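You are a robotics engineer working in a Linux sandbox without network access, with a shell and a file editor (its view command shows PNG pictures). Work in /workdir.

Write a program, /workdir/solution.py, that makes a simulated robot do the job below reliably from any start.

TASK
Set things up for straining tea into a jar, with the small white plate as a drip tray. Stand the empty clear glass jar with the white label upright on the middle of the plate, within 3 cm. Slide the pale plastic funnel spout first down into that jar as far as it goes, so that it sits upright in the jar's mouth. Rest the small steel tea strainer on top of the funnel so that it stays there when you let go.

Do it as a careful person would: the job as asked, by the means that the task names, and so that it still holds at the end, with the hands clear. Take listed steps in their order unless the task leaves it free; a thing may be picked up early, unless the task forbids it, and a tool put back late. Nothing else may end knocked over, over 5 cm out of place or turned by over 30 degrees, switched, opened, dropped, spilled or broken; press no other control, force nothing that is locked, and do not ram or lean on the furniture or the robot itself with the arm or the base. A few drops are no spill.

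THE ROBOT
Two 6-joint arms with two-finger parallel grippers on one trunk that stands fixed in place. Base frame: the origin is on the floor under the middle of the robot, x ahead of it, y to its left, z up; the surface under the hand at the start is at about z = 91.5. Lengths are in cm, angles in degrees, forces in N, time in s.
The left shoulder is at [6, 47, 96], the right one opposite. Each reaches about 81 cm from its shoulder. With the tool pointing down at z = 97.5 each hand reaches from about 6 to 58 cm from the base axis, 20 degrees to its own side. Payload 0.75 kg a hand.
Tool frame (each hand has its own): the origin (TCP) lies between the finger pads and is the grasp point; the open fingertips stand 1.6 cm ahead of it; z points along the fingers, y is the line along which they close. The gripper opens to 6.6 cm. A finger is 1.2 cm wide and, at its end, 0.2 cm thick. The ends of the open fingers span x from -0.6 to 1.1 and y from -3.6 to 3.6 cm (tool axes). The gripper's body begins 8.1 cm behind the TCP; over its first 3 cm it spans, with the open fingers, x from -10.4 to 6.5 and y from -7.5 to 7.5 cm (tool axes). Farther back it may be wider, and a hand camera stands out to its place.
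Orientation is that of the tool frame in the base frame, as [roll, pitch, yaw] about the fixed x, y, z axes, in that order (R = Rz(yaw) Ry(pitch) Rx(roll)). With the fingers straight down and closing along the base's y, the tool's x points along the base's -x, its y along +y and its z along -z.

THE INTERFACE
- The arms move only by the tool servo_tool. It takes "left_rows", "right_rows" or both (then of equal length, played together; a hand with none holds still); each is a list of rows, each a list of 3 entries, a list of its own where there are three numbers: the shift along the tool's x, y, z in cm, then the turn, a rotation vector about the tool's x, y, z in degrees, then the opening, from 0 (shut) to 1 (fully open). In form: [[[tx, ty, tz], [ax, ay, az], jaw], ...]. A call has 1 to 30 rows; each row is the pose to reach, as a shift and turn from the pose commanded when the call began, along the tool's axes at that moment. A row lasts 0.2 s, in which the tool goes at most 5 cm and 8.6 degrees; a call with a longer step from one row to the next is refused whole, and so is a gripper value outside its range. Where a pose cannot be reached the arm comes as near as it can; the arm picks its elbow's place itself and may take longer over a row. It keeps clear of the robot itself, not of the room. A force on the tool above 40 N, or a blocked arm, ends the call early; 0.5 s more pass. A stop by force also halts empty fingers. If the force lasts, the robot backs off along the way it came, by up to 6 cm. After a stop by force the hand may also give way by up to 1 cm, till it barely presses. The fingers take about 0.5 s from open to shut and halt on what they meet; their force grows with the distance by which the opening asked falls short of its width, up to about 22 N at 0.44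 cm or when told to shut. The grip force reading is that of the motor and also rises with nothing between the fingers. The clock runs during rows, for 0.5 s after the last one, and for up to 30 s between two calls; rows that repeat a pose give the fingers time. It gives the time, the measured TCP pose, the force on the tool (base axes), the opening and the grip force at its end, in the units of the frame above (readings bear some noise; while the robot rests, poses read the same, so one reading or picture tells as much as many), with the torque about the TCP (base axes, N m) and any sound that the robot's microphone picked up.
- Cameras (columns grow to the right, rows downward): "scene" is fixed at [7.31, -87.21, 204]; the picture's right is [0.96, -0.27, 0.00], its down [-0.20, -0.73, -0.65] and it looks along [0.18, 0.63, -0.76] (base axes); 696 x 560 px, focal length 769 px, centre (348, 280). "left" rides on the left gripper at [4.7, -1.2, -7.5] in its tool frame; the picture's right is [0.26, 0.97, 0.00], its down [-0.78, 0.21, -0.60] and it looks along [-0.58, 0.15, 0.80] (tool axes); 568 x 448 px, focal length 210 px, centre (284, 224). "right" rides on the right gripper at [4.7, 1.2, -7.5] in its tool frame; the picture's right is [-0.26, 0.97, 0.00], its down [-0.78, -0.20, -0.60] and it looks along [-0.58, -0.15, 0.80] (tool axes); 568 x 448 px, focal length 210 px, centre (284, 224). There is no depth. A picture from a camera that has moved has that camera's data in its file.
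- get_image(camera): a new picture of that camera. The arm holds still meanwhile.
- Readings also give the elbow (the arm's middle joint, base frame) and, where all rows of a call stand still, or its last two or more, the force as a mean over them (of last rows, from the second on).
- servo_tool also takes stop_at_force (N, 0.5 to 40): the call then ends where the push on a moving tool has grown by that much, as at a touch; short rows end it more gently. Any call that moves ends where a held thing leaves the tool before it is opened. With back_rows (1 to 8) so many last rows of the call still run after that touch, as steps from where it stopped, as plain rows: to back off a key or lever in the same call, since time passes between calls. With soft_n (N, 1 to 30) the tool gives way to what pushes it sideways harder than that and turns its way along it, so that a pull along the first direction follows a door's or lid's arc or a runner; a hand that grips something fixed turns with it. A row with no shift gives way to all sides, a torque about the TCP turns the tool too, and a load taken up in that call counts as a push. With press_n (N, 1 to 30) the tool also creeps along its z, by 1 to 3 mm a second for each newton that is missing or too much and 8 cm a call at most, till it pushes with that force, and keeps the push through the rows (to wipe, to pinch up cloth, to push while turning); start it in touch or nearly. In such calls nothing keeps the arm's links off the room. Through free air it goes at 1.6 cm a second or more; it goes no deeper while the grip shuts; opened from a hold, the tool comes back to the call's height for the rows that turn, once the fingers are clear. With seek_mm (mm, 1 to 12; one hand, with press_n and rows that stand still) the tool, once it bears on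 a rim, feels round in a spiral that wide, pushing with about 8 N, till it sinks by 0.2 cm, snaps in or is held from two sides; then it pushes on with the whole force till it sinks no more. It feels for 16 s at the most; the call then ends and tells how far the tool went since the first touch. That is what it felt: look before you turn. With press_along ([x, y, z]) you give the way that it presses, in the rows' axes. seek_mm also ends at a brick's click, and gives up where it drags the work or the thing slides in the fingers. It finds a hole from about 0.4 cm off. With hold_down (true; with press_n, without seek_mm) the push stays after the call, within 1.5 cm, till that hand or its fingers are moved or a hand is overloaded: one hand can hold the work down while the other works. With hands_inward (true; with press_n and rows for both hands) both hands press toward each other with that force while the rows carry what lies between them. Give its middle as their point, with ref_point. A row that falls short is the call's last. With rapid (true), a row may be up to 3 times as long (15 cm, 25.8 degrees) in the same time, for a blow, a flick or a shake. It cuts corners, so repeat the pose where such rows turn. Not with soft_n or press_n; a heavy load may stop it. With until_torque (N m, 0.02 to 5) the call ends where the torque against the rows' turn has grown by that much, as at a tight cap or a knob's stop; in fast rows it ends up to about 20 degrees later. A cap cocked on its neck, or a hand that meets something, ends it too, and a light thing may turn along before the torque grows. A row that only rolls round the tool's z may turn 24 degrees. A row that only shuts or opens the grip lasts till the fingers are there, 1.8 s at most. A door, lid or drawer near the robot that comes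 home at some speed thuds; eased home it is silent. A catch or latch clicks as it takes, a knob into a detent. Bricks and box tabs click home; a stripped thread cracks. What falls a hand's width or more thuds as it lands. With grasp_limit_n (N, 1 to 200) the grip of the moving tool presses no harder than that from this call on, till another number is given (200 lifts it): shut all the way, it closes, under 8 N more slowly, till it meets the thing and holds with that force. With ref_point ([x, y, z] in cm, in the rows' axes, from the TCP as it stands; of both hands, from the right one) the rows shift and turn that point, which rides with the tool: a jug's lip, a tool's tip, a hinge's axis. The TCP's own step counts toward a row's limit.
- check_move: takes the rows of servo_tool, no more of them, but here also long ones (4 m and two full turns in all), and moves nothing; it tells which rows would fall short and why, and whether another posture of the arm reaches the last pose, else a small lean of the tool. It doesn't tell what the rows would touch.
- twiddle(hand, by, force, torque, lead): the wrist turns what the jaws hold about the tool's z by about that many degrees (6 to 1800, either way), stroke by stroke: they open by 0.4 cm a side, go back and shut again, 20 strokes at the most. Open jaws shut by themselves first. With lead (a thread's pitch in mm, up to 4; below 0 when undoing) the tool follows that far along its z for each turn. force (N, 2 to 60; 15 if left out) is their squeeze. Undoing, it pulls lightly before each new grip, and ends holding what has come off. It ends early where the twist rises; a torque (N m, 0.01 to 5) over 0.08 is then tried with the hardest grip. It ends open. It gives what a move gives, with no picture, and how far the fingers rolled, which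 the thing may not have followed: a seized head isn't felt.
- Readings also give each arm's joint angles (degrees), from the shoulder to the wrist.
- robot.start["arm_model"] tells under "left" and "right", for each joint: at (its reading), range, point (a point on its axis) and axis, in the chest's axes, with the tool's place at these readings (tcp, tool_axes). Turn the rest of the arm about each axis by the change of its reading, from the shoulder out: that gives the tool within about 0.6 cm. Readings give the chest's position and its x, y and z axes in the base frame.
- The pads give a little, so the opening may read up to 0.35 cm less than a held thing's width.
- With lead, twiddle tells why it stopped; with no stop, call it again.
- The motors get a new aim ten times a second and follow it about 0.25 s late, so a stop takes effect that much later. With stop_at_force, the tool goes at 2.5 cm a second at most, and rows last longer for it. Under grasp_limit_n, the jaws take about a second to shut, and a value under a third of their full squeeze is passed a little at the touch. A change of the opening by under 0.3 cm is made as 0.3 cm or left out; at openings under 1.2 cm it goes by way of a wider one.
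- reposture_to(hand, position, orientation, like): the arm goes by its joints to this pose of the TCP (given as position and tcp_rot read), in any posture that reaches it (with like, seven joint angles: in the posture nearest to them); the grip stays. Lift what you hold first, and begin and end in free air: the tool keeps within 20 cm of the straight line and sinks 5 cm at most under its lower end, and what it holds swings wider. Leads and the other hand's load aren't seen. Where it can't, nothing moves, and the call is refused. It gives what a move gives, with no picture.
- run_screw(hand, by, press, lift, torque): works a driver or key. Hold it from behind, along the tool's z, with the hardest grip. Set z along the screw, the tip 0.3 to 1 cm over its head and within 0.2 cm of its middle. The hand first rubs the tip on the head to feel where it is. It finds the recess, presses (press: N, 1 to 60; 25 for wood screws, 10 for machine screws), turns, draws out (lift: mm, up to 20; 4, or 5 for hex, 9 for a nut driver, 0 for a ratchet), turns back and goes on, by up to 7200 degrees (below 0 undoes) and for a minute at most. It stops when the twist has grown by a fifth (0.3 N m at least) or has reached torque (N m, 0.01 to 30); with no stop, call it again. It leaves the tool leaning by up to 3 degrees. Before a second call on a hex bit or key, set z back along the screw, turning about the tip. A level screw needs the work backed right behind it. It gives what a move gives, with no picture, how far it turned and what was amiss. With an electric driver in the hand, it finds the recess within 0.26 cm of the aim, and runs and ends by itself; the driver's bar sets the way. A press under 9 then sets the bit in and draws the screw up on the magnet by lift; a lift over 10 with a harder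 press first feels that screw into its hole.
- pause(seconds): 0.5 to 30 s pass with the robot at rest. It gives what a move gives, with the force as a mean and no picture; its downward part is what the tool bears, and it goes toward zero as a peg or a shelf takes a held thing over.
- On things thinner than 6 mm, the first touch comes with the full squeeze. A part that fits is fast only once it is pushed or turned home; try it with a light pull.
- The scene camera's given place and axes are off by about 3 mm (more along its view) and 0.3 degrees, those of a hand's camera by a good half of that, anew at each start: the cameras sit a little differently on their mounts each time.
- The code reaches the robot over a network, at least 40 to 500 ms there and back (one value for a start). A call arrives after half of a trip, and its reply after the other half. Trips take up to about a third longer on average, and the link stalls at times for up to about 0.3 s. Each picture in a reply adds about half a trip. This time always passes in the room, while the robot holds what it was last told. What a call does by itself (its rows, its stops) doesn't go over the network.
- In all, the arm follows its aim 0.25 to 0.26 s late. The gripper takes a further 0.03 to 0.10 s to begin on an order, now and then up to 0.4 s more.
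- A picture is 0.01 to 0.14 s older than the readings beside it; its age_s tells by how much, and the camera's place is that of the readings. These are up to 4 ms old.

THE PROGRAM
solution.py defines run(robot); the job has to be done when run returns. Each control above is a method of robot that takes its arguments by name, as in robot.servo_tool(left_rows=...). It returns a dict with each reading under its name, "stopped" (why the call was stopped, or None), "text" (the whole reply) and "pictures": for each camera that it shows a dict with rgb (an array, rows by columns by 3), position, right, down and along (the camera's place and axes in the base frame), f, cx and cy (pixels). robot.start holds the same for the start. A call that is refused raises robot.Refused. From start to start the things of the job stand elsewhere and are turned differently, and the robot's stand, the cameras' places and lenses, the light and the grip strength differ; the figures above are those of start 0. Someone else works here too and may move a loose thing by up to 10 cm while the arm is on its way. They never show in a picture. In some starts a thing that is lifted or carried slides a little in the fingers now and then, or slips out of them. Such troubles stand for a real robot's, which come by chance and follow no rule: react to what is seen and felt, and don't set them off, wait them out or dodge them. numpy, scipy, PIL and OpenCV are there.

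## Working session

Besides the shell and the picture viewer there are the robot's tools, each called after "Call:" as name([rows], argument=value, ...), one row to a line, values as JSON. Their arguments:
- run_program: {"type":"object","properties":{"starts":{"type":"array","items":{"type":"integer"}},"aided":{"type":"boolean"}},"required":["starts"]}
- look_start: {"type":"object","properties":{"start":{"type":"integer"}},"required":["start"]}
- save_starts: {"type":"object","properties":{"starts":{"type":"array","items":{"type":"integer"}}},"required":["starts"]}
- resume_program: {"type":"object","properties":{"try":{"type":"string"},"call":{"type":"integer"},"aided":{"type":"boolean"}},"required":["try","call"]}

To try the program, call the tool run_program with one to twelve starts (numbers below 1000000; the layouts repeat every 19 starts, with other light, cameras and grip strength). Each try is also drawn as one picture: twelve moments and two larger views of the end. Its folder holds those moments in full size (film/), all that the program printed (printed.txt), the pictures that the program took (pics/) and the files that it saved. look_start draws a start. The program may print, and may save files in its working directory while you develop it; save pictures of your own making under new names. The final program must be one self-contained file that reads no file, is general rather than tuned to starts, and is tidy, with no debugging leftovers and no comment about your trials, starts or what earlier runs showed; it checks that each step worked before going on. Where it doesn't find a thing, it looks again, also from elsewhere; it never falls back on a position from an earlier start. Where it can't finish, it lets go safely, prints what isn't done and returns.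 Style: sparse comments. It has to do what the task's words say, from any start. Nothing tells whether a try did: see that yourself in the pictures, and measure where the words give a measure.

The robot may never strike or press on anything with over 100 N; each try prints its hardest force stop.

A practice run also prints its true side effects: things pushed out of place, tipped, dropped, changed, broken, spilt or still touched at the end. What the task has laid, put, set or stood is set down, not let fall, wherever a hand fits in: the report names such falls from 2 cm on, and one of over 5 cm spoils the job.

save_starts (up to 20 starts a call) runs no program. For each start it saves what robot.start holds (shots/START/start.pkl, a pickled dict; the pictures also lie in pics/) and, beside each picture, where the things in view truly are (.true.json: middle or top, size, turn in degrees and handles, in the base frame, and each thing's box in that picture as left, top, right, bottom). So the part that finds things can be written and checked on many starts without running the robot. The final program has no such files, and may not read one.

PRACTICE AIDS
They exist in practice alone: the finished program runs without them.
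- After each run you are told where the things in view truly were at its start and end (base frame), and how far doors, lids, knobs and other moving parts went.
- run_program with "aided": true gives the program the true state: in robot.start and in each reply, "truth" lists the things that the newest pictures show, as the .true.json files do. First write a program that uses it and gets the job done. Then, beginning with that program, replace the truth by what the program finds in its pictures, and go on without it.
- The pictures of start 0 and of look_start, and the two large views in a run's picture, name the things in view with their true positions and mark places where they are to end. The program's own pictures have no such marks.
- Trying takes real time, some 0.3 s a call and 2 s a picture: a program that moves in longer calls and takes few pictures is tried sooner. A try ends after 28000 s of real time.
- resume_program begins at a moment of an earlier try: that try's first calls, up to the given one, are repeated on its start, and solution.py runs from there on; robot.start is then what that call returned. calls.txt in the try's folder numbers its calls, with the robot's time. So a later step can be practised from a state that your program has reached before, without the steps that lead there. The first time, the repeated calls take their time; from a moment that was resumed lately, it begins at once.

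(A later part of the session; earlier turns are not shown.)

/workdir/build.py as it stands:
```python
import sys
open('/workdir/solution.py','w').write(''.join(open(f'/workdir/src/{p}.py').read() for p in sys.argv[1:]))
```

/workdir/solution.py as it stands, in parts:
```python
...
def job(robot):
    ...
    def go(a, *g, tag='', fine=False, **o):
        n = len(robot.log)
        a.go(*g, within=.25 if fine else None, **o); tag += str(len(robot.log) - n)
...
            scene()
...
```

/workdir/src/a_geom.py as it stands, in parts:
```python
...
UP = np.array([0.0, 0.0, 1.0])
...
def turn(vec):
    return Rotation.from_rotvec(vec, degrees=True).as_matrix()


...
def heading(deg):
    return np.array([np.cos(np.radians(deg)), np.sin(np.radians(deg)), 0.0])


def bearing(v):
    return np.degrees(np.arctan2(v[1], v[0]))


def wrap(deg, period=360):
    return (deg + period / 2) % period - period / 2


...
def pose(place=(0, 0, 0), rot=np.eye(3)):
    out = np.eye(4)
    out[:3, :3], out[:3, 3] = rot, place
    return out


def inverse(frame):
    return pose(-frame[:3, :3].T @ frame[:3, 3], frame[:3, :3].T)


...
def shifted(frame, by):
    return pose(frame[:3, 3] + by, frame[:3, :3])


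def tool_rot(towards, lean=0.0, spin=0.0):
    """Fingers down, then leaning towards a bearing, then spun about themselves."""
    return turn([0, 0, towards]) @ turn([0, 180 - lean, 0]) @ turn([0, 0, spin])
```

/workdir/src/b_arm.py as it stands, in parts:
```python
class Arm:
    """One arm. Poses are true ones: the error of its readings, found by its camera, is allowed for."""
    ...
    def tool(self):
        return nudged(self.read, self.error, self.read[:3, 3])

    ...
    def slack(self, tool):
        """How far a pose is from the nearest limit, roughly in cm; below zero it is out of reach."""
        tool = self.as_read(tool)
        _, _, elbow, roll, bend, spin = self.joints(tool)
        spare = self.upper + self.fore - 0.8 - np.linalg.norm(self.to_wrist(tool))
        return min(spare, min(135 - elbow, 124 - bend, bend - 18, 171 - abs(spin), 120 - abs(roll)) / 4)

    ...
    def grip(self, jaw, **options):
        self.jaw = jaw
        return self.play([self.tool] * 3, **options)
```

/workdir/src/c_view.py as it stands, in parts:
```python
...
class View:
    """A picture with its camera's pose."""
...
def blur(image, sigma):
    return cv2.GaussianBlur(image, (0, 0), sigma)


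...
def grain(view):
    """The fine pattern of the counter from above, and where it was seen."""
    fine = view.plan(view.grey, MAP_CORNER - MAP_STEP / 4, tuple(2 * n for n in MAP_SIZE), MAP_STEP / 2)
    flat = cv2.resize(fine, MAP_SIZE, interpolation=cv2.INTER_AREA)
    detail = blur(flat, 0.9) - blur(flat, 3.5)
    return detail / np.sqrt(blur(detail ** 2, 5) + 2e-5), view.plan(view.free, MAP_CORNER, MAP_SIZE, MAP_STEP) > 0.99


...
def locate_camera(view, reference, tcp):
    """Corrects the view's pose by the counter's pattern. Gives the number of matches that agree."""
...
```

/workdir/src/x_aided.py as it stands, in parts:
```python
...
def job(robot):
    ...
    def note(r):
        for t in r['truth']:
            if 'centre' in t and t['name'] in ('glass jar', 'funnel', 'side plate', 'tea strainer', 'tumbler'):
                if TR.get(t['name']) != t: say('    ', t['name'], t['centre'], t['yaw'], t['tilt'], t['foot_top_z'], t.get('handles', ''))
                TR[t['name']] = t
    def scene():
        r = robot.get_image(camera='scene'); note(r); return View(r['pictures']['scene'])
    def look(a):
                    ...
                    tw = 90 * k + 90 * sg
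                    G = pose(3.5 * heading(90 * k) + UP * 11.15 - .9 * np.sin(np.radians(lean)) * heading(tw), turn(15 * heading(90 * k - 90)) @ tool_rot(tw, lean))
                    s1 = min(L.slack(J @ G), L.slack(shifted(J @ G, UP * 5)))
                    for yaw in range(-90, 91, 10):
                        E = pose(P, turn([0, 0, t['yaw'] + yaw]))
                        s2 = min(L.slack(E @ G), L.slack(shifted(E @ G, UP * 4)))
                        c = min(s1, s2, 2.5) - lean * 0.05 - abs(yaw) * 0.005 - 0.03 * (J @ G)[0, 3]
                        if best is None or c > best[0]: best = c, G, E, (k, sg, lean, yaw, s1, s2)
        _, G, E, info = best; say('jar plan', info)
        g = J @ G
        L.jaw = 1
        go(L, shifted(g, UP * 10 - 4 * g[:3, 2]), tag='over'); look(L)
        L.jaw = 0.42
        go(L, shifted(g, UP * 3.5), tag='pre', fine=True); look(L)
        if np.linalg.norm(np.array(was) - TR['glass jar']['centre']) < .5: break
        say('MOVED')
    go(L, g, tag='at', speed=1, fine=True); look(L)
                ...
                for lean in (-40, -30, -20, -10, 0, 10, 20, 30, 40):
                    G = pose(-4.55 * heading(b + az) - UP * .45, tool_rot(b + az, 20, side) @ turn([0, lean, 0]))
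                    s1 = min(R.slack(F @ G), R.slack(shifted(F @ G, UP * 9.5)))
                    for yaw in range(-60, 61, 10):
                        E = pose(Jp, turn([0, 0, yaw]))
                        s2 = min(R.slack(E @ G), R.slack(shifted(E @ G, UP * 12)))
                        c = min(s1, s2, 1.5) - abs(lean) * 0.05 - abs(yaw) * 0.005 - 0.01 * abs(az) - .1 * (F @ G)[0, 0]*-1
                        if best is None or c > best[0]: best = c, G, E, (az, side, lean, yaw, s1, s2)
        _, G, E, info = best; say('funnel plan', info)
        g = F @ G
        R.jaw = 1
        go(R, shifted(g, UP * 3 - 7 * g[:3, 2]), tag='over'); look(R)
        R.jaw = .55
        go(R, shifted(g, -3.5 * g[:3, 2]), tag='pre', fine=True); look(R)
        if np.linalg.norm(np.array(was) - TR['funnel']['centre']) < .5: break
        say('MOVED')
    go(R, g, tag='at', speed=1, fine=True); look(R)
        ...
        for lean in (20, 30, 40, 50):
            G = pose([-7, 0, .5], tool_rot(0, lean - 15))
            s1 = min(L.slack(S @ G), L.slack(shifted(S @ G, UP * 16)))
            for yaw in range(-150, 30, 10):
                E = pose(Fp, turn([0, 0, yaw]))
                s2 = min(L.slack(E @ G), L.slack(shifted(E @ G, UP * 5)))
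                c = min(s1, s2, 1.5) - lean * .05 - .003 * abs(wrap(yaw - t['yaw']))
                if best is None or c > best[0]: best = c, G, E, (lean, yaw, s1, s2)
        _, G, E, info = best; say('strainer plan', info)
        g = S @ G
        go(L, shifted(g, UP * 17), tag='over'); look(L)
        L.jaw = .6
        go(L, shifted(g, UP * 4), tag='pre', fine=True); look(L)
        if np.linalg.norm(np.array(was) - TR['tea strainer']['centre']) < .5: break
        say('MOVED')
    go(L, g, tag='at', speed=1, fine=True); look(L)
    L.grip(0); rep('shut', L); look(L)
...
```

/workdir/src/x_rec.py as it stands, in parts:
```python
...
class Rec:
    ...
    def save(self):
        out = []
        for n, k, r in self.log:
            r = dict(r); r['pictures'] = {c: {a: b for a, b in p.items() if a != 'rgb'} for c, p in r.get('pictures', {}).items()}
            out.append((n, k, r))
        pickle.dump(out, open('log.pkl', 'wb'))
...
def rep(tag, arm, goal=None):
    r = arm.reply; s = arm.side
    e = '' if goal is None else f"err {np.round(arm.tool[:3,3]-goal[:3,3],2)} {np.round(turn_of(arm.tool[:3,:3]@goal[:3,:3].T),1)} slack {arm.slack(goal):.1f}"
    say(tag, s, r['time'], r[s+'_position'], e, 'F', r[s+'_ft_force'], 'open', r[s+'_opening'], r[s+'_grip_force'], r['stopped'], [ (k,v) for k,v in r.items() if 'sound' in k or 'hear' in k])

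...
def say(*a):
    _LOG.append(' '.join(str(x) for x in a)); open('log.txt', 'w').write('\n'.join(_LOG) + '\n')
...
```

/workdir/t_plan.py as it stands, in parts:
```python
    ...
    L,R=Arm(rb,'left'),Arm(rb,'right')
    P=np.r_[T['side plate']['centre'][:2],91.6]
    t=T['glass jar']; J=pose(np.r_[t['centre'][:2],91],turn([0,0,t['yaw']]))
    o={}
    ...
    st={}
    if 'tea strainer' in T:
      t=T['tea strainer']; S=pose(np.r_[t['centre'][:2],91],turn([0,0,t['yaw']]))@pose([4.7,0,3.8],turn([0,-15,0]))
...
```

```bash
cd /workdir && cat > src/x_aided2.py <<'E'
class Halt(Exception): pass
def run(robot):
    robot = Rec(robot)
    try:
        job(robot)
    except Halt as e:
        say('HALT', e)
    finally:
        robot.save()
def job(robot):
    L, R = Arm(robot, 'left'), Arm(robot, 'right')
    TR = {}
    def note(r):
        for t in r.get('truth', []):
            if 'centre' in t and t['name'] in ('glass jar', 'funnel', 'side plate', 'tea strainer', 'tumbler'):
                if TR.get(t['name']) != t: say('    ', t['name'], t['centre'], t['yaw'], t['tilt'], t['foot_top_z'])
                TR[t['name']] = t
    def scene():
        r = robot.get_image(camera='scene'); note(r); return View(r['pictures']['scene'])
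    def look(a):
        r = robot.get_image(camera=a.side); note(r); v = View(r['pictures'][a.side])
        v.free = cv2.erode((blur(v.grey, 2) > 3.9).astype(np.uint8), np.ones((3, 3))).astype(np.float32)
        k = locate_camera(v, ref, a.read[:3, 3])
        say('  reg', k, v.change)
        if k >= 20: a.error = v.change
    def vantage(a, target, around, lean=15, far=16):
        for l in range(lean, 60, 5):
            rot = tool_rot(bearing(target - a.shoulder) + around, l)
            p = pose(target - far * rot[:, 2], rot)
            if a.slack(p) > .5: return p
    def go(a, *g, tag='', fine=False, **o):
        n = len(robot.log)
        a.go(*g, within=.25 if fine else None, **o); tag += str(len(robot.log) - n)
        rep(tag, a, g[-1]); note(a.reply)
        if a.reply['stopped'] and 'held thing' in a.reply['stopped']:
            name = held[0]; say('SLIP', name); robot.pause(seconds=1); look(a); scene()
            a.jaw = 1; a.go(pose(np.r_[a.tool[:2, 3], max(112, a.tool[2, 3])], a.tool[:3, :3])); look(a)
            for b in (a, L if a is R else R):
                for around in (-35, 25):
                    p = vantage(b, np.r_[TR[name]['centre'][:2], 97], around, far=19)
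                    if p is not None: b.go(p); look(b)
                b.go(park[b])
            scene()
            raise Halt(name)
    park = {a: pose([18, 60 * s, 108], tool_rot(50 * s)) for a, s in ((L, 1), (R, -1))}
    def watch(a):
        P = np.array(TR['side plate']['centre']); b = bearing(P - a.shoulder)
        return pose(np.r_[(P - 17 * heading(b))[:2], 113], tool_rot(b, 25))
    note(robot.start)
    go(R, park[R]); go(L, park[L])
    ref, _ = grain(scene())
    for a, s in ((R, -1), (L, 1)):
        for p, tw in (([33, 27 * s, 114], -20 * s), ([36, 14 * s, 114], -40 * s)):
            go(a, pose(p, tool_rot(tw, 15)), tag='survey', speed=4); look(a)
        if a is R: go(R, park[R], speed=4)
    def moved(name, was):
        d = np.linalg.norm(np.array(was) - TR[name]['centre'])
        if d > .5: say('MOVED', name, d)
        return d > .5
    held = ['glass jar']
    for attempt in range(3):
        t = TR['glass jar']; was = t['centre']; J = pose(np.r_[t['centre'][:2], 91], turn([0, 0, t['yaw']]))
        P = np.r_[TR['side plate']['centre'][:2], 91.6]
        best = None
        for k in range(4):
            for sg in (1, -1):
                for lean in (10, 20, 30, 40):
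                    tw = 90 * k + 90 * sg
                    G = pose(3.5 * heading(90 * k) + UP * 11.15 - .9 * np.sin(np.radians(lean)) * heading(tw), turn(15 * heading(90 * k - 90)) @ tool_rot(tw, lean))
                    s1 = min(L.slack(J @ G), L.slack(shifted(J @ G, UP * 5)))
                    for yaw in range(-90, 91, 10):
                        E = pose(P, turn([0, 0, t['yaw'] + yaw]))
                        s2 = min(L.slack(E @ G), L.slack(shifted(E @ G, UP * 3)))
                        c = min(s1, s2, 2) - lean * 0.03 - abs(yaw) * 0.005 - 0.05 * (J @ G)[0, 3]
                        if best is None or c > best[0]: best = c, G, E, (k, sg, lean, yaw, s1, s2)
        _, G, E, info = best; say('jar plan', np.array(info))
        g = J @ G
        L.jaw = 1
        go(L, shifted(g, UP * 5 - 4 * g[:3, 2]), tag='over'); look(L)
        if moved('glass jar', was): continue
        L.jaw = 0.42
        go(L, shifted(g, UP * 3), tag='pre', fine=True); look(L)
        if moved('glass jar', was): continue
        go(L, g, tag='at', speed=1, fine=True)
        if not moved('glass jar', was): break
        go(L, shifted(g, UP * 4))
    L.grip(0); rep('shut', L)
    G = inverse(J) @ L.tool
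    go(L, shifted(L.tool, UP * 3.3), tag='lift', speed=1); look(L)
    go(L, shifted(E @ G, UP * 2.4), tag='carry', speed=1.2, fine=True); look(L); scene()
    E[:2, 3] = TR['side plate']['centre'][:2]
    go(L, shifted(E @ G, UP * 2.4), shifted(E @ G, -UP * .3), tag='down', speed=.6, touching=True)
    L.grip(.35); rep('open', L)
    go(L, shifted(L.tool, UP * 3 - 2 * L.tool[:3, 2]), tag='up', speed=1.5); look(L)
    L.jaw = 1
    go(L, watch(L), tag='away'); look(L); scene()
    held[0] = 'funnel'
    for attempt in range(3):
        was = TR['funnel']['centre']
        F = pose(np.r_[was[:2], 105.8]); Jp = np.r_[TR['glass jar']['centre'][:2], 106.4]
        best = None
        b = bearing(F[:3, 3] - R.shoulder); out = bearing(Jp - R.shoulder)
        def hover(E, tip): return pose(Jp - UP * 2.2, turn(tip * heading(out - 90))) @ pose(UP * 13.6, E[:3, :3])
        for az in range(-60, 61, 15):
            for lean in (-10, -20, -30):
                G = pose(-4.55 * heading(b + az) - UP * .45, tool_rot(b + az, 20, -90) @ turn([0, lean, 0]))
                s1 = min(R.slack(F @ G), R.slack(shifted(F @ G, UP * 9.5)))
                for yaw in range(-60, 61, 15):
                    E = pose(Jp, turn([0, 0, yaw]))
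                    for tip in (0, 10, 20, 30):
                        s2 = min(R.slack(E @ G), R.slack(hover(E, tip) @ G))
                        c = min(s1, s2, 1.5) - abs(lean) * 0.05 - abs(yaw) * 0.003 - 0.005 * abs(az) - .02 * tip
                        if best is None or c > best[0]: best = c, G, E, tip, (az, lean, yaw, tip, s1, s2)
        _, G, E, tip, info = best; say('funnel plan', np.array(info))
        g = F @ G
        R.jaw = 1
        go(R, shifted(g, UP * 3 - 7 * g[:3, 2]), tag='over'); look(R)
        if moved('funnel', was): continue
        R.jaw = .5
        go(R, shifted(g, -3.5 * g[:3, 2]), tag='pre', fine=True); look(R)
        if moved('funnel', was): continue
        go(R, g, tag='at', speed=1, fine=True)
        if not moved('funnel', was): break
        go(R, shifted(g, -4 * g[:3, 2]))
    R.grip(0); rep('shut', R)
    G = inverse(F) @ R.tool
    go(R, shifted(R.tool, UP * 10.5), tag='lift', speed=1.5); look(R); scene()
    go(R, hover(E, tip) @ G, tag='carry', speed=1.5, fine=True); look(R); look(L); scene()
    go(R, shifted(E @ G, UP * 2.5), tag='in', speed=1.2, fine=True); look(R); look(L); scene()
    d = np.r_[np.array(TR['glass jar']['centre'][:2]) - TR['funnel']['centre'][:2], 99.6 - TR['funnel']['centre'][2]]
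    go(R, shifted(R.tool, d), tag='seat', speed=.5, fine=True)
    R.grip(.35); rep('open', R); note(R.reply)
    go(R, shifted(R.tool, -5 * R.tool[:3, 2]), tag='up', speed=1); look(R)
    R.jaw = 1
    go(R, shifted(R.tool, -8 * heading(bearing(Jp - R.shoulder))), watch(R), tag='away'); look(R); look(L); scene()
    held[0] = 'tea strainer'
    for attempt in range(3):
        was = TR['tea strainer']['centre']
        t = TR['tea strainer']; S = pose(np.r_[t['centre'][:2], 91], turn([0, 0, t['yaw']])) @ pose([4.7, 0, 3.8], turn([0, -15, 0]))
        Fp = np.r_[TR['funnel']['centre'][:2], 106.6]
        best = None
        for lean in (10, 20, 30, 40, 50):
            G = pose([-7, 0, .5], tool_rot(0, lean - 15))
            s1 = min(L.slack(S @ G), L.slack(shifted(S @ G, UP * 6)))
            for yaw in range(-150, 30, 10):
                E = pose(Fp, turn([0, 0, yaw])) @ pose([.5, 0, 0])
                s2 = min(L.slack(E @ G), L.slack(shifted(E @ G, UP * 5)))
                c = min(s1, s2, 1.5) - lean * .02 - .003 * abs(wrap(yaw - t['yaw']))
                if best is None or c > best[0]: best = c, G, E, (lean, yaw, s1, s2)
        _, G, E, info = best; say('strainer plan', np.array(info))
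        g = S @ G
        p = vantage(L, S[:3, 3] - 5 * S[:3, 0], 0, 5, 17)
        go(L, p, tag='view'); look(L)
        go(L, shifted(g, UP * 11), tag='over'); look(L)
        if moved('tea strainer', was): continue
        L.jaw = .7
        go(L, shifted(g, UP * 4), tag='pre', fine=True); look(L)
        if moved('tea strainer', was): continue
        go(L, g, tag='at', speed=1, fine=True)
        if not moved('tea strainer', was): break
        go(L, shifted(g, UP * 5))
    L.grip(0); rep('shut', L)
    G = inverse(S) @ L.tool
    go(L, shifted(L.tool, UP * 4), tag='lift', speed=1); look(L)
    mid = shifted(E @ G, -14 * heading(bearing(Fp - L.shoulder)) + UP * 3)
    go(L, shifted(L.tool, UP * 7), mid, shifted(E @ G, UP * 5), tag='carry', speed=2, fine=True); look(L); look(R); scene()
    t = TR['tea strainer']; c = np.array(t['centre']) + 4.4 * heading(t['yaw'])
    d = np.r_[np.array(TR['funnel']['centre'][:2]) - c[:2], 0] + .5 * heading(t['yaw']); say('d', d)
    go(L, shifted(L.tool, d), shifted(L.tool, d - UP * 4.6), tag='down', speed=.6, fine=True); look(L); look(R); scene()
    L.grip(.6); rep('open', L); note(L.reply)
    go(L, shifted(L.tool, UP * 3 - 3 * L.tool[:3, 2]), tag='up', speed=1); look(L)
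    L.jaw = 1
    go(L, shifted(L.tool, -8 * heading(bearing(Jp - L.shoulder))), tag='away'); look(L); look(R); scene()
E
python3 build.py a_geom b_arm c_view x_rec x_aided2; python3 -c "import solution"
```

```text
(no output)
```

Call:
run_program(starts=[1,2,3,4,5,6,7,8,9], aided=true)

```text
start 1: the program ran to its end; ended at 131 s after 95 calls; force stops 0; side effects: funnel tipped; tea strainer tipped; tea strainer was dropped, not set down; funnel was dropped, not set down; picture: runs/009_start1/film.png
truly, at the start (base frame, cm): glass jar middle [47.8, 22.6, 96.7], turned 62.0 degrees; side plate middle [41.0, 5.0, 92.0], turned -90.0 degrees; funnel middle [46.0, -13.0, 99.0], turned -90.0 degrees; glass jar top [47.8, 22.6, 91.4], turned 62.0 degrees; tea strainer middle [35.0, 31.3, 93.4], turned -83.0 degrees; front right ring knob middle [31.4, -47.4, 81.2], turned to 0.0 degrees (shut 0.0, open 180.0); front left ring knob middle [31.4, -40.2, 81.2], turned to 0.0 degrees (shut 0.0, open 180.0); rear left ring knob middle [31.4, -54.6, 81.2], turned to 0.0 degrees (shut 0.0, open 180.0); blender plug middle [56.2, 10.7, 92.7], turned -58.0 degrees; rear right ring knob middle [31.4, -61.8, 81.2], turned to 0.0 degrees (shut 0.0, open 180.0); scouring sponge middle [53.0, 36.0, 92.4]; tomato middle [60.4, 32.4, 95.4], turned 110.0 degrees; tomato middle [70.7, 19.0, 112.0], turned 61.0 degrees; oven heat knob middle [31.4, -69.0, 81.2], turned to 0.0 degrees (shut 0.0, open 220.0); tomato middle [71.0, 25.2, 112.2], turned 9.0 degrees; apricot middle [59.3, 36.6, 94.9], turned -90.0 degrees
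truly, at the end (base frame, cm): glass jar middle [47.8, 22.5, 96.7], turned 61.0 degrees; side plate middle [41.0, 5.0, 92.0], turned -90.0 degrees; funnel middle [50.8, 2.9, 94.0], turned -159.0 degrees; glass jar top [47.8, 22.5, 91.4], turned 61.0 degrees; tea strainer middle [42.3, 9.1, 94.4], turned -114.0 degrees; blender plug middle [56.2, 10.7, 92.7], turned -58.0 degrees; tumbler middle [46.0, -13.0, 95.6], turned -90.0 degrees; tomato middle [70.7, 19.0, 112.0], turned 61.0 degrees; salt lid middle [62.8, -6.2, 104.8], turned -142.0 degrees; lime middle [64.6, 26.2, 96.0], turned -89.0 degrees; tomato middle [71.0, 25.2, 112.2], turned 9.0 degrees; courgette middle [68.1, 18.2, 95.0], turned -90.0 degrees; tomato middle [60.4, 32.4, 95.4], turned 110.0 degrees; scouring sponge middle [53.0, 36.0, 92.4]; salt canister middle [62.8, -6.2, 98.1], turned -142.0 degrees; slotted wooden block middle [69.6, 5.5, 100.8], turned -90.0 degrees
truly, parts that move: front right ring knob turns from 0 (shut) to 180 (open) degrees: 0 at the start, 0 to 0 on the way, 0 at the end; front left ring knob turns from 0 (shut) to 180 (open) degrees: 0 at the start, 0 to 0 on the way, 0 at the end; rear left ring knob turns from 0 (shut) to 180 (open) degrees: 0 at the start, 0 to 0 on the way, 0 at the end; rear right ring knob turns from 0 (shut) to 180 (open) degrees: 0 at the start, 0 to 0 on the way, 0 at the end; oven heat knob turns from 0 (shut) to 220 (open) degrees: 0 at the start, 0 to 0 on the way, 0 at the end; oven lamp knob turns from 0 (shut) to 60 (open) degrees: 0 at the start, 0 to 0 on the way, 0 at the end; utensil drawer slides from 0 (shut) to 370 (open) mm: 0 at the start, 0 to 0 on the way, 0 at the end; blender button slides from 0 (shut) to 2 (open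) mm: -0 at the start, -0 to -0 on the way, -0 at the end

start 2: the program ran to its end; ended at 136 s after 92 calls; force stops 0; side effects: none; picture: runs/009_start2/film.png
truly, at the start (base frame, cm): glass jar middle [43.1, 17.3, 96.7], turned 12.0 degrees; side plate middle [36.0, 0.0, 92.0], turned -90.0 degrees; funnel middle [41.0, -18.0, 99.0], turned -90.0 degrees; glass jar top [43.1, 17.3, 91.4], turned 12.0 degrees; tea strainer middle [29.7, 27.5, 93.4], turned -92.0 degrees; scouring sponge middle [48.0, 31.0, 92.4]; tomato middle [55.4, 27.4, 95.4], turned 110.0 degrees; apricot middle [54.3, 31.6, 94.9], turned -90.0 degrees; blender plug middle [51.2, 5.7, 92.7], turned -58.0 degrees; tomato middle [66.0, 20.2, 112.2], turned 9.0 degrees; tomato middle [65.7, 14.0, 112.0], turned 61.0 degrees; lime middle [59.6, 21.2, 96.0], turned -89.0 degrees; tumbler middle [41.0, -18.0, 95.6], turned -90.0 degrees; tomato middle [57.0, 35.8, 95.5], turned 160.0 degrees; tomato middle [68.5, 26.7, 112.1], turned -40.0 degrees; cooling rack middle [62.8, -64.7, 95.7], turned -90.0 degrees
truly, at the end (base frame, cm): glass jar middle [35.8, 0.3, 97.3], turned 38.0 degrees; side plate middle [36.0, 0.0, 92.0], turned -90.0 degrees; funnel middle [36.3, -0.2, 99.6], turned -78.0 degrees; glass jar top [35.8, 0.3, 92.0], turned 38.0 degrees; tea strainer middle [32.8, 4.1, 105.9], turned -56.0 degrees; tumbler middle [41.0, -18.0, 95.6], turned -90.0 degrees; blender plug middle [51.2, 5.7, 92.7], turned -58.0 degrees; salt lid middle [57.8, -11.2, 104.8], turned -142.0 degrees; scouring sponge middle [48.0, 31.0, 92.4]; tomato middle [55.4, 27.4, 95.4], turned 110.0 degrees; salt canister middle [57.8, -11.2, 98.1], turned -142.0 degrees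; lime middle [59.6, 21.2, 96.0], turned -89.0 degrees; apricot middle [54.3, 31.6, 94.9], turned -90.0 degrees; tomato middle [65.7, 14.0, 112.0], turned 61.0 degrees; courgette middle [63.1, 13.2, 95.0], turned -90.0 degrees; tomato middle [66.0, 20.2, 112.2], turned 9.0 degrees
truly, parts that move: cutlery drawer slides from 0 (shut) to 370 (open) mm: 0 at the start, 0 to 0 on the way, 0 at the end; utensil drawer slides from 0 (shut) to 370 (open) mm: 0 at the start, 0 to 0 on the way, 0 at the end; blender button slides from 0 (shut) to 2 (open) mm: -0 at the start, -0 to -0 on the way, -0 at the end

start 3: the program ran to its end; ended at 166 s after 101 calls; force stops 0; side effects: none; picture: runs/009_start3/film.png
truly, at the start (base frame, cm): glass jar middle [47.9, 24.2, 96.7], turned -84.0 degrees; side plate middle [41.0, 5.0, 92.0], turned -90.0 degrees; funnel middle [46.0, -13.0, 99.0], turned -90.0 degrees; tea strainer middle [36.8, 26.1, 93.4], turned 92.0 degrees; front right ring knob middle [31.4, -47.4, 81.2], turned to 0.0 degrees (shut 0.0, open 180.0); front left ring knob middle [31.4, -40.2, 81.2], turned to 0.0 degrees (shut 0.0, open 180.0); rear left ring knob middle [31.4, -54.6, 81.2], turned to 0.0 degrees (shut 0.0, open 180.0); blender plug middle [56.2, 10.7, 92.7], turned -58.0 degrees; rear right ring knob middle [31.4, -61.8, 81.2], turned to 0.0 degrees (shut 0.0, open 180.0); scouring sponge middle [53.0, 36.0, 92.4]; tomato middle [60.4, 32.4, 95.4], turned 110.0 degrees; oven heat knob middle [31.4, -69.0, 81.2], turned to 0.0 degrees (shut 0.0, open 220.0); tomato middle [70.7, 19.0, 112.0], turned 61.0 degrees; tomato middle [71.0, 25.2, 112.2], turned 9.0 degrees; apricot middle [59.3, 36.6, 94.9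], turned -90.0 degrees; lime middle [64.6, 26.2, 96.0], turned -89.0 degrees
truly, at the end (base frame, cm): glass jar middle [40.3, 4.5, 97.3], turned -80.0 degrees; side plate middle [41.0, 5.0, 92.0], turned -90.0 degrees; funnel middle [40.5, 4.3, 99.6], turned -87.0 degrees; glass jar top [40.3, 4.5, 92.0], turned -80.0 degrees; tea strainer middle [37.9, 7.7, 106.4], turned -48.0 degrees; tumbler middle [46.0, -13.0, 95.6], turned -90.0 degrees; blender plug middle [56.2, 10.7, 92.7], turned -58.0 degrees; salt lid middle [62.8, -6.2, 104.8], turned -142.0 degrees; salt canister middle [62.8, -6.2, 98.1], turned -142.0 degrees; scouring sponge middle [53.0, 36.0, 92.4]; tomato middle [60.4, 32.4, 95.4], turned 110.0 degrees; lime middle [64.6, 26.2, 96.0], turned -89.0 degrees; apricot middle [59.3, 36.6, 94.9], turned -90.0 degrees; tomato middle [70.7, 19.0, 112.0], turned 61.0 degrees; courgette middle [68.1, 18.2, 95.0], turned -90.0 degrees; tomato middle [71.0, 25.2, 112.2], turned 9.0 degrees
truly, parts that move: front right ring knob turns from 0 (shut) to 180 (open) degrees: 0 at the start, 0 to 0 on the way, 0 at the end; front left ring knob turns from 0 (shut) to 180 (open) degrees: 0 at the start, 0 to 0 on the way, 0 at the end; rear left ring knob turns from 0 (shut) to 180 (open) degrees: 0 at the start, 0 to 0 on the way, 0 at the end; rear right ring knob turns from 0 (shut) to 180 (open) degrees: 0 at the start, 0 to 0 on the way, 0 at the end; oven heat knob turns from 0 (shut) to 220 (open) degrees: 0 at the start, 0 to 0 on the way, 0 at the end; oven lamp knob turns from 0 (shut) to 60 (open) degrees: 0 at the start, 0 to 0 on the way, 0 at the end; utensil drawer slides from 0 (shut) to 370 (open) mm: 0 at the start, 0 to 0 on the way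, 0 at the end; blender button slides from 0 (shut) to 2 (open) mm: -0 at the start, -0 to -0 on the way, -0 at the end

start 4: the program ran to its end; ended at 164 s after 98 calls; force stops 0; side effects: none; picture: runs/009_start4/film.png
truly, at the start (base frame, cm): glass jar middle [41.7, 23.8, 96.7], turned 91.0 degrees; side plate middle [32.9, 4.9, 92.0], turned -178.0 degrees; funnel middle [41.0, -13.0, 99.0], turned -90.0 degrees; glass jar top [41.7, 23.8, 91.4], turned 91.0 degrees; tea strainer middle [29.5, 26.4, 93.4], turned 72.0 degrees; blender plug middle [51.2, 10.7, 92.7], turned -58.0 degrees; scouring sponge middle [48.0, 36.0, 92.4]; tomato middle [65.7, 19.0, 112.0], turned 61.0 degrees; tomato middle [55.4, 32.4, 95.4], turned 110.0 degrees; tomato middle [66.0, 25.2, 112.2], turned 9.0 degrees; cooling rack middle [62.8, -59.7, 95.7], turned -90.0 degrees; lime middle [59.6, 26.2, 96.0], turned -89.0 degrees; apricot middle [54.3, 36.6, 94.9], turned -90.0 degrees; rye loaf middle [65.0, -59.6, 103.0]; enamel pan middle [63.1, -51.7, 94.9], turned 88.0 degrees; salt lid middle [57.8, -6.2, 104.8], turned -142.0 degrees
truly, at the end (base frame, cm): glass jar middle [31.4, 5.1, 97.3], turned 104.0 degrees; side plate middle [32.9, 4.9, 92.0], turned -178.0 degrees; funnel middle [31.5, 5.1, 99.6], turned -92.0 degrees; glass jar top [31.4, 5.1, 92.0], turned 104.0 degrees; tea strainer middle [28.9, 8.4, 106.5], turned -50.0 degrees; tumbler middle [41.0, -13.0, 95.6], turned -90.0 degrees; salt lid middle [57.8, -6.2, 104.8], turned -142.0 degrees; blender plug middle [51.2, 10.7, 92.7], turned -58.0 degrees; salt canister middle [57.8, -6.2, 98.1], turned -142.0 degrees; scouring sponge middle [48.0, 36.0, 92.4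]; tomato middle [55.4, 32.4, 95.4], turned 110.0 degrees; lime middle [59.6, 26.2, 96.0], turned -89.0 degrees; apricot middle [54.3, 36.6, 94.9], turned -90.0 degrees; tomato middle [65.7, 19.0, 112.0], turned 61.0 degrees; courgette middle [63.1, 18.2, 95.0], turned -90.0 degrees; icing sugar tub middle [64.5, -4.7, 97.4], turned -120.0 degrees
truly, parts that move: cutlery drawer slides from 0 (shut) to 370 (open) mm: 0 at the start, 0 to 0 on the way, 0 at the end; utensil drawer slides from 0 (shut) to 370 (open) mm: 0 at the start, 0 to 0 on the way, 0 at the end; blender button slides from 0 (shut) to 2 (open) mm: -0 at the start, -0 to -0 on the way, -0 at the end

start 5: the program ran to its end; ended at 123 s after 86 calls; force stops 0; side effects: none; picture: runs/009_start5/film.png
truly, at the start (base frame, cm): glass jar middle [47.8, 24.0, 96.7], turned 102.0 degrees; side plate middle [38.9, 4.6, 92.0], turned 6.0 degrees; funnel middle [46.0, -13.0, 99.0], turned -90.0 degrees; glass jar top [47.8, 24.0, 91.4], turned 102.0 degrees; tea strainer middle [36.1, 31.7, 93.4], turned -103.0 degrees; front right ring knob middle [31.4, -47.4, 81.2], turned to 0.0 degrees (shut 0.0, open 180.0); front left ring knob middle [31.4, -40.2, 81.2], turned to 0.0 degrees (shut 0.0, open 180.0); rear left ring knob middle [31.4, -54.6, 81.2], turned to 0.0 degrees (shut 0.0, open 180.0); rear right ring knob middle [31.4, -61.8, 81.2], turned to 0.0 degrees (shut 0.0, open 180.0); scouring sponge middle [53.0, 36.0, 92.4]; blender plug middle [56.2, 10.7, 92.7], turned -58.0 degrees; oven heat knob middle [31.4, -69.0, 81.2], turned to 0.0 degrees (shut 0.0, open 220.0); tomato middle [60.4, 32.4, 95.4], turned 110.0 degrees; apricot middle [59.3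, 36.6, 94.9], turned -90.0 degrees; cooling rack middle [67.8, -59.7, 95.7], turned -90.0 degrees; lime middle [64.6, 26.2, 96.0], turned -89.0 degrees
truly, at the end (base frame, cm): glass jar middle [39.2, 4.2, 97.3], turned 123.0 degrees; side plate middle [38.9, 4.6, 92.0], turned 6.0 degrees; funnel middle [39.3, 4.3, 99.6], turned -85.0 degrees; glass jar top [39.2, 4.2, 92.0], turned 123.0 degrees; tea strainer middle [39.1, 8.0, 106.6], turned -89.0 degrees; tumbler middle [46.0, -13.0, 95.6], turned -90.0 degrees; blender plug middle [56.2, 10.7, 92.7], turned -58.0 degrees; scouring sponge middle [53.0, 36.0, 92.4]; salt lid middle [62.8, -6.2, 104.8], turned -142.0 degrees; tomato middle [60.4, 32.4, 95.4], turned 110.0 degrees; lime middle [64.6, 26.2, 96.0], turned -89.0 degrees; apricot middle [59.3, 36.6, 94.9], turned -90.0 degrees; tomato middle [70.7, 19.0, 112.0], turned 61.0 degrees; salt canister middle [62.8, -6.2, 98.1], turned -142.0 degrees; courgette middle [68.1, 18.2, 95.0], turned -90.0 degrees; tomato middle [71.0, 25.2, 112.2], turned 9.0 degrees
truly, parts that move: front right ring knob turns from 0 (shut) to 180 (open) degrees: 0 at the start, 0 to 0 on the way, 0 at the end; front left ring knob turns from 0 (shut) to 180 (open) degrees: 0 at the start, 0 to 0 on the way, 0 at the end; rear left ring knob turns from 0 (shut) to 180 (open) degrees: 0 at the start, 0 to 0 on the way, 0 at the end; rear right ring knob turns from 0 (shut) to 180 (open) degrees: 0 at the start, 0 to 0 on the way, 0 at the end; oven heat knob turns from 0 (shut) to 220 (open) degrees: 0 at the start, 0 to 0 on the way, 0 at the end; oven lamp knob turns from 0 (shut) to 60 (open) degrees: 0 at the start, 0 to 0 on the way, 0 at the end; utensil drawer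 slides from 0 (shut) to 370 (open) mm: 0 at the start, 0 to 0 on the way, 0 at the end; blender button slides from 0 (shut) to 2 (open) mm: -0 at the start, -0 to -0 on the way, -0 at the end

start 6: the program ran to its end; ended at 138 s after 92 calls; force stops 0; side effects: none; picture: runs/009_start6/film.png
truly, at the start (base frame, cm): glass jar middle [45.3, 7.4, 96.7], turned 174.0 degrees; side plate middle [41.0, -10.0, 92.0], turned -90.0 degrees; funnel middle [46.0, -28.0, 99.0], turned -90.0 degrees; glass jar top [45.3, 7.4, 91.4], turned 174.0 degrees; tea strainer middle [33.5, 17.6, 93.4], turned -93.0 degrees; tumbler middle [46.0, -28.0, 95.6], turned -90.0 degrees; salt lid middle [62.8, -21.2, 104.8], turned -142.0 degrees; teapot lid middle [57.8, 61.6, 92.5], turned -80.0 degrees; blender plug middle [56.2, -4.3, 92.7], turned -58.0 degrees; salt canister middle [62.8, -21.2, 98.1], turned -142.0 degrees; scouring sponge middle [53.0, 21.0, 92.4]
truly, at the end (base frame, cm): glass jar middle [42.0, -8.7, 97.3], turned 121.0 degrees; side plate middle [41.0, -10.0, 92.0], turned -90.0 degrees; funnel middle [42.4, -8.7, 99.6], turned -97.0 degrees; glass jar top [42.0, -8.7, 92.0], turned 121.0 degrees; tea strainer middle [39.6, -5.5, 106.4], turned -56.0 degrees; tumbler middle [46.0, -28.0, 95.6], turned -90.0 degrees; blender plug middle [56.2, -4.3, 92.7], turned -58.0 degrees; scouring sponge middle [53.0, 21.0, 92.4]; tomato middle [60.4, 17.4, 95.4], turned 110.0 degrees; salt lid middle [62.8, -21.2, 104.8], turned -142.0 degrees; apricot middle [59.3, 21.6, 94.9], turned -90.0 degrees; lime middle [64.6, 11.2, 96.0], turned -89.0 degrees; salt canister middle [62.8, -21.2, 98.1], turned -142.0 degrees; tomato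 middle [70.7, 4.0, 112.0], turned 61.0 degrees; courgette middle [68.1, 3.2, 95.0], turned -90.0 degrees; tomato middle [71.0, 10.1, 112.2], turned 9.0 degrees
truly, parts that move: front right ring knob turns from 0 (shut) to 180 (open) degrees: 0 at the start, 0 to 0 on the way, 0 at the end; front left ring knob turns from 0 (shut) to 180 (open) degrees: 0 at the start, 0 to 0 on the way, 0 at the end; rear left ring knob turns from 0 (shut) to 180 (open) degrees: 0 at the start, 0 to 0 on the way, 0 at the end; rear right ring knob turns from 0 (shut) to 180 (open) degrees: 0 at the start, 0 to 0 on the way, 0 at the end; oven heat knob turns from 0 (shut) to 220 (open) degrees: 0 at the start, 0 to 0 on the way, 0 at the end; oven lamp knob turns from 0 (shut) to 60 (open) degrees: 0 at the start, 0 to 0 on the way, 0 at the end; utensil drawer slides from 0 (shut) to 370 (open) mm: 0 at the start, 0 to 0 on the way, 0 at the end; cutlery drawer slides from 0 (shut) to 370 (open) mm: 0 at the start, 0 to 0 on the way, 0 at the end

start 7: the program ran to its end; ended at 159 s after 100 calls; force stops 0; side effects: funnel tipped; glass jar tipped; tea strainer on the floor; tea strainer was dropped, not set down; funnel was dropped, not set down; picture: runs/009_start7/film.png
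truly, at the start (base frame, cm): glass jar middle [46.8, 22.7, 96.7], turned 43.0 degrees; side plate middle [41.0, 5.0, 92.0], turned -90.0 degrees; funnel middle [46.0, -13.0, 99.0], turned -90.0 degrees; glass jar top [46.8, 22.7, 91.4], turned 43.0 degrees; tea strainer middle [36.0, 27.0, 93.4], turned -90.0 degrees; front right ring knob middle [31.4, -47.4, 81.2], turned to 0.0 degrees (shut 0.0, open 180.0); front left ring knob middle [31.4, -40.2, 81.2], turned to 0.0 degrees (shut 0.0, open 180.0); rear left ring knob middle [31.4, -54.6, 81.2], turned to 0.0 degrees (shut 0.0, open 180.0); rear right ring knob middle [31.4, -61.8, 81.2], turned to 0.0 degrees (shut 0.0, open 180.0); blender plug middle [56.2, 10.7, 92.7], turned -58.0 degrees; scouring sponge middle [53.0, 36.0, 92.4]; oven heat knob middle [31.4, -69.0, 81.2], turned to 0.0 degrees (shut 0.0, open 220.0); tomato middle [60.4, 32.4, 95.4], turned 110.0 degrees; tomato middle [70.7, 19.0, 112.0], turned 61.0 degrees; apricot middle [59.3, 36.6, 94.9], turned -90.0 degrees; cooling rack middle [67.8, -59.7, 95.7], turned -90.0 degrees
truly, at the end (base frame, cm): glass jar middle [31.2, -14.3, 4.2], turned 86.0 degrees; side plate middle [41.0, 5.0, 92.0], turned -90.0 degrees; funnel middle [27.5, 28.7, 2.6], turned 132.0 degrees; glass jar top [25.9, -14.6, 4.1], turned 86.0 degrees; tea strainer middle [18.0, 32.1, 2.4], turned -118.0 degrees; tumbler middle [46.0, -13.0, 95.6], turned -90.0 degrees; salt lid middle [62.8, -6.2, 104.8], turned -142.0 degrees; salt canister middle [62.8, -6.2, 98.1], turned -142.0 degrees; scouring sponge middle [53.0, 36.0, 92.4]; blender plug middle [56.2, 10.7, 92.7], turned -58.0 degrees; icing sugar tub middle [69.5, -4.7, 97.4], turned -120.0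 degrees; apricot middle [59.3, 36.6, 94.9], turned -90.0 degrees; utensil drawer middle [51.1, 0.5, 77.5], slid to 0.0 (shut 0.0, open 37.0); tomato middle [60.4, 32.4, 95.4], turned 110.0 degrees; tomato middle [62.0, 40.8, 95.5], turned 160.0 degrees
truly, parts that move: front right ring knob turns from 0 (shut) to 180 (open) degrees: 0 at the start, 0 to 0 on the way, 0 at the end; front left ring knob turns from 0 (shut) to 180 (open) degrees: 0 at the start, 0 to 0 on the way, 0 at the end; rear left ring knob turns from 0 (shut) to 180 (open) degrees: 0 at the start, 0 to 0 on the way, 0 at the end; rear right ring knob turns from 0 (shut) to 180 (open) degrees: 0 at the start, 0 to 0 on the way, 0 at the end; oven heat knob turns from 0 (shut) to 220 (open) degrees: 0 at the start, 0 to 0 on the way, 0 at the end; oven lamp knob turns from 0 (shut) to 60 (open) degrees: 0 at the start, 0 to 0 on the way, 0 at the end; utensil drawer slides from 0 (shut) to 370 (open) mm: 0 at the start, 0 to 0 on the way, 0 at the end; blender button slides from 0 (shut) to 2 (open) mm: -0 at the start, -0 to -0 on the way, -0 at the end

start 8: the program ran to its end; ended at 155 s after 86 calls; force stops 0; side effects: none; picture: runs/009_start8/film.png
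truly, at the start (base frame, cm): glass jar middle [41.9, 18.2, 96.7], turned 145.0 degrees; side plate middle [33.7, -0.6, 92.0], turned -173.0 degrees; funnel middle [41.0, -18.0, 99.0], turned -90.0 degrees; glass jar top [41.9, 18.2, 91.4], turned 145.0 degrees; tea strainer middle [28.9, 25.6, 93.4], turned -84.0 degrees; blender plug middle [51.2, 5.7, 92.7], turned -58.0 degrees; tumbler middle [41.0, -18.0, 95.6], turned -90.0 degrees; scouring sponge middle [48.0, 31.0, 92.4]; tomato middle [65.7, 14.0, 112.0], turned 61.0 degrees; tomato middle [55.4, 27.4, 95.4], turned 110.0 degrees; tomato middle [66.0, 20.2, 112.2], turned 9.0 degrees; cooling rack middle [62.8, -64.7, 95.7], turned -90.0 degrees; lime middle [59.6, 21.2, 96.0], turned -89.0 degrees; salt lid middle [57.8, -11.2, 104.8], turned -142.0 degrees; rye loaf middle [65.0, -64.6, 103.0]; apricot middle [54.3, 31.6, 94.9], turned -90.0 degrees
truly, at the end (base frame, cm): glass jar middle [32.6, -2.1, 97.3], turned 146.0 degrees; side plate middle [33.7, -0.6, 92.0], turned -173.0 degrees; funnel middle [32.7, -2.2, 99.6], turned -95.0 degrees; glass jar top [32.6, -2.1, 92.0], turned 146.0 degrees; tea strainer middle [31.9, 1.9, 106.4], turned -78.0 degrees; tumbler middle [41.0, -18.0, 95.6], turned -90.0 degrees; blender plug middle [51.2, 5.7, 92.7], turned -58.0 degrees; scouring sponge middle [48.0, 31.0, 92.4]; salt lid middle [57.8, -11.2, 104.8], turned -142.0 degrees; tomato middle [55.4, 27.4, 95.4], turned 110.0 degrees; lime middle [59.6, 21.2, 96.0], turned -89.0 degrees; salt canister middle [57.8, -11.2, 98.1], turned -142.0 degrees; apricot middle [54.3, 31.6, 94.9], turned -90.0 degrees; tomato middle [65.7, 14.0, 112.0], turned 61.0 degrees; courgette middle [63.1, 13.2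, 95.0], turned -90.0 degrees; tomato middle [66.0, 20.2, 112.2], turned 9.0 degrees
truly, parts that move: cutlery drawer slides from 0 (shut) to 370 (open) mm: 0 at the start, 0 to 0 on the way, 0 at the end; utensil drawer slides from 0 (shut) to 370 (open) mm: 0 at the start, 0 to 0 on the way, 0 at the end; blender button slides from 0 (shut) to 2 (open) mm: -0 at the start, -0 to -0 on the way, -0 at the end

start 9: the program ran to its end; ended at 138 s after 96 calls; force stops 0; side effects: none; picture: runs/009_start9/film.png
truly, at the start (base frame, cm): glass jar middle [47.2, 17.6, 96.7], turned 179.0 degrees; side plate middle [41.0, 0.0, 92.0], turned -90.0 degrees; funnel middle [46.0, -18.0, 99.0], turned -90.0 degrees; glass jar top [47.2, 17.6, 91.4], turned 179.0 degrees; tea strainer middle [35.2, 25.5, 93.4], turned -96.0 degrees; front left ring knob middle [31.4, -45.2, 81.2], turned to 0.0 degrees (shut 0.0, open 180.0); front right ring knob middle [31.4, -52.4, 81.2], turned to 0.0 degrees (shut 0.0, open 180.0); rear left ring knob middle [31.4, -59.6, 81.2], turned to 0.0 degrees (shut 0.0, open 180.0); tumbler middle [46.0, -18.0, 95.6], turned -90.0 degrees; rear right ring knob middle [31.4, -66.8, 81.2], turned to 0.0 degrees (shut 0.0, open 180.0); blender plug middle [56.2, 5.7, 92.7], turned -58.0 degrees; scouring sponge middle [53.0, 31.0, 92.4]; tomato middle [60.4, 27.4, 95.4], turned 110.0 degrees; oven heat knob middle [31.4, -74.0, 81.2], turned to 0.0 degrees (shut 0.0, open 220.0); cooling rack middle [67.8, -64.7, 95.7], turned -90.0 degrees; apricot middle [59.3, 31.6, 94.9], turned -90.0 degrees
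truly, at the end (base frame, cm): glass jar middle [40.9, 0.1, 97.3], turned -160.0 degrees; side plate middle [41.0, 0.0, 92.0], turned -90.0 degrees; funnel middle [41.0, -0.5, 99.6], turned -91.0 degrees; tea strainer middle [40.2, 4.2, 106.1], turned -79.0 degrees; tumbler middle [46.0, -18.0, 95.6], turned -90.0 degrees; blender plug middle [56.2, 5.7, 92.7], turned -58.0 degrees; scouring sponge middle [53.0, 31.0, 92.4]; tomato middle [60.4, 27.4, 95.4], turned 110.0 degrees; salt lid middle [62.8, -11.2, 104.8], turned -142.0 degrees; lime middle [64.6, 21.2, 96.0], turned -89.0 degrees; apricot middle [59.3, 31.6, 94.9], turned -90.0 degrees; tomato middle [70.7, 14.0, 112.0], turned 61.0 degrees; salt canister middle [62.8, -11.2, 98.1], turned -142.0 degrees; courgette middle [68.1, 13.2, 95.0], turned -90.0 degrees; tomato middle [71.0, 20.2, 112.2], turned 9.0 degrees; tomato middle [62.0, 35.8, 95.5], turned 160.0 degrees
truly, parts that move: front left ring knob turns from 0 (shut) to 180 (open) degrees: 0 at the start, 0 to 0 on the way, 0 at the end; front right ring knob turns from 0 (shut) to 180 (open) degrees: 0 at the start, 0 to 0 on the way, 0 at the end; rear left ring knob turns from 0 (shut) to 180 (open) degrees: 0 at the start, 0 to 0 on the way, 0 at the end; rear right ring knob turns from 0 (shut) to 180 (open) degrees: 0 at the start, 0 to 0 on the way, 0 at the end; oven heat knob turns from 0 (shut) to 220 (open) degrees: 0 at the start, 0 to 0 on the way, 0 at the end; oven lamp knob turns from 0 (shut) to 60 (open) degrees: 0 at the start, 0 to 0 on the way, 0 at the end; utensil drawer slides from 0 (shut) to 370 (open) mm: 0 at the start, 0 to 0 on the way, 0 at the end; blender button slides from 0 (shut) to 2 (open) mm: -0 at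 the start, -0 to -0 on the way, -0 at the end
```

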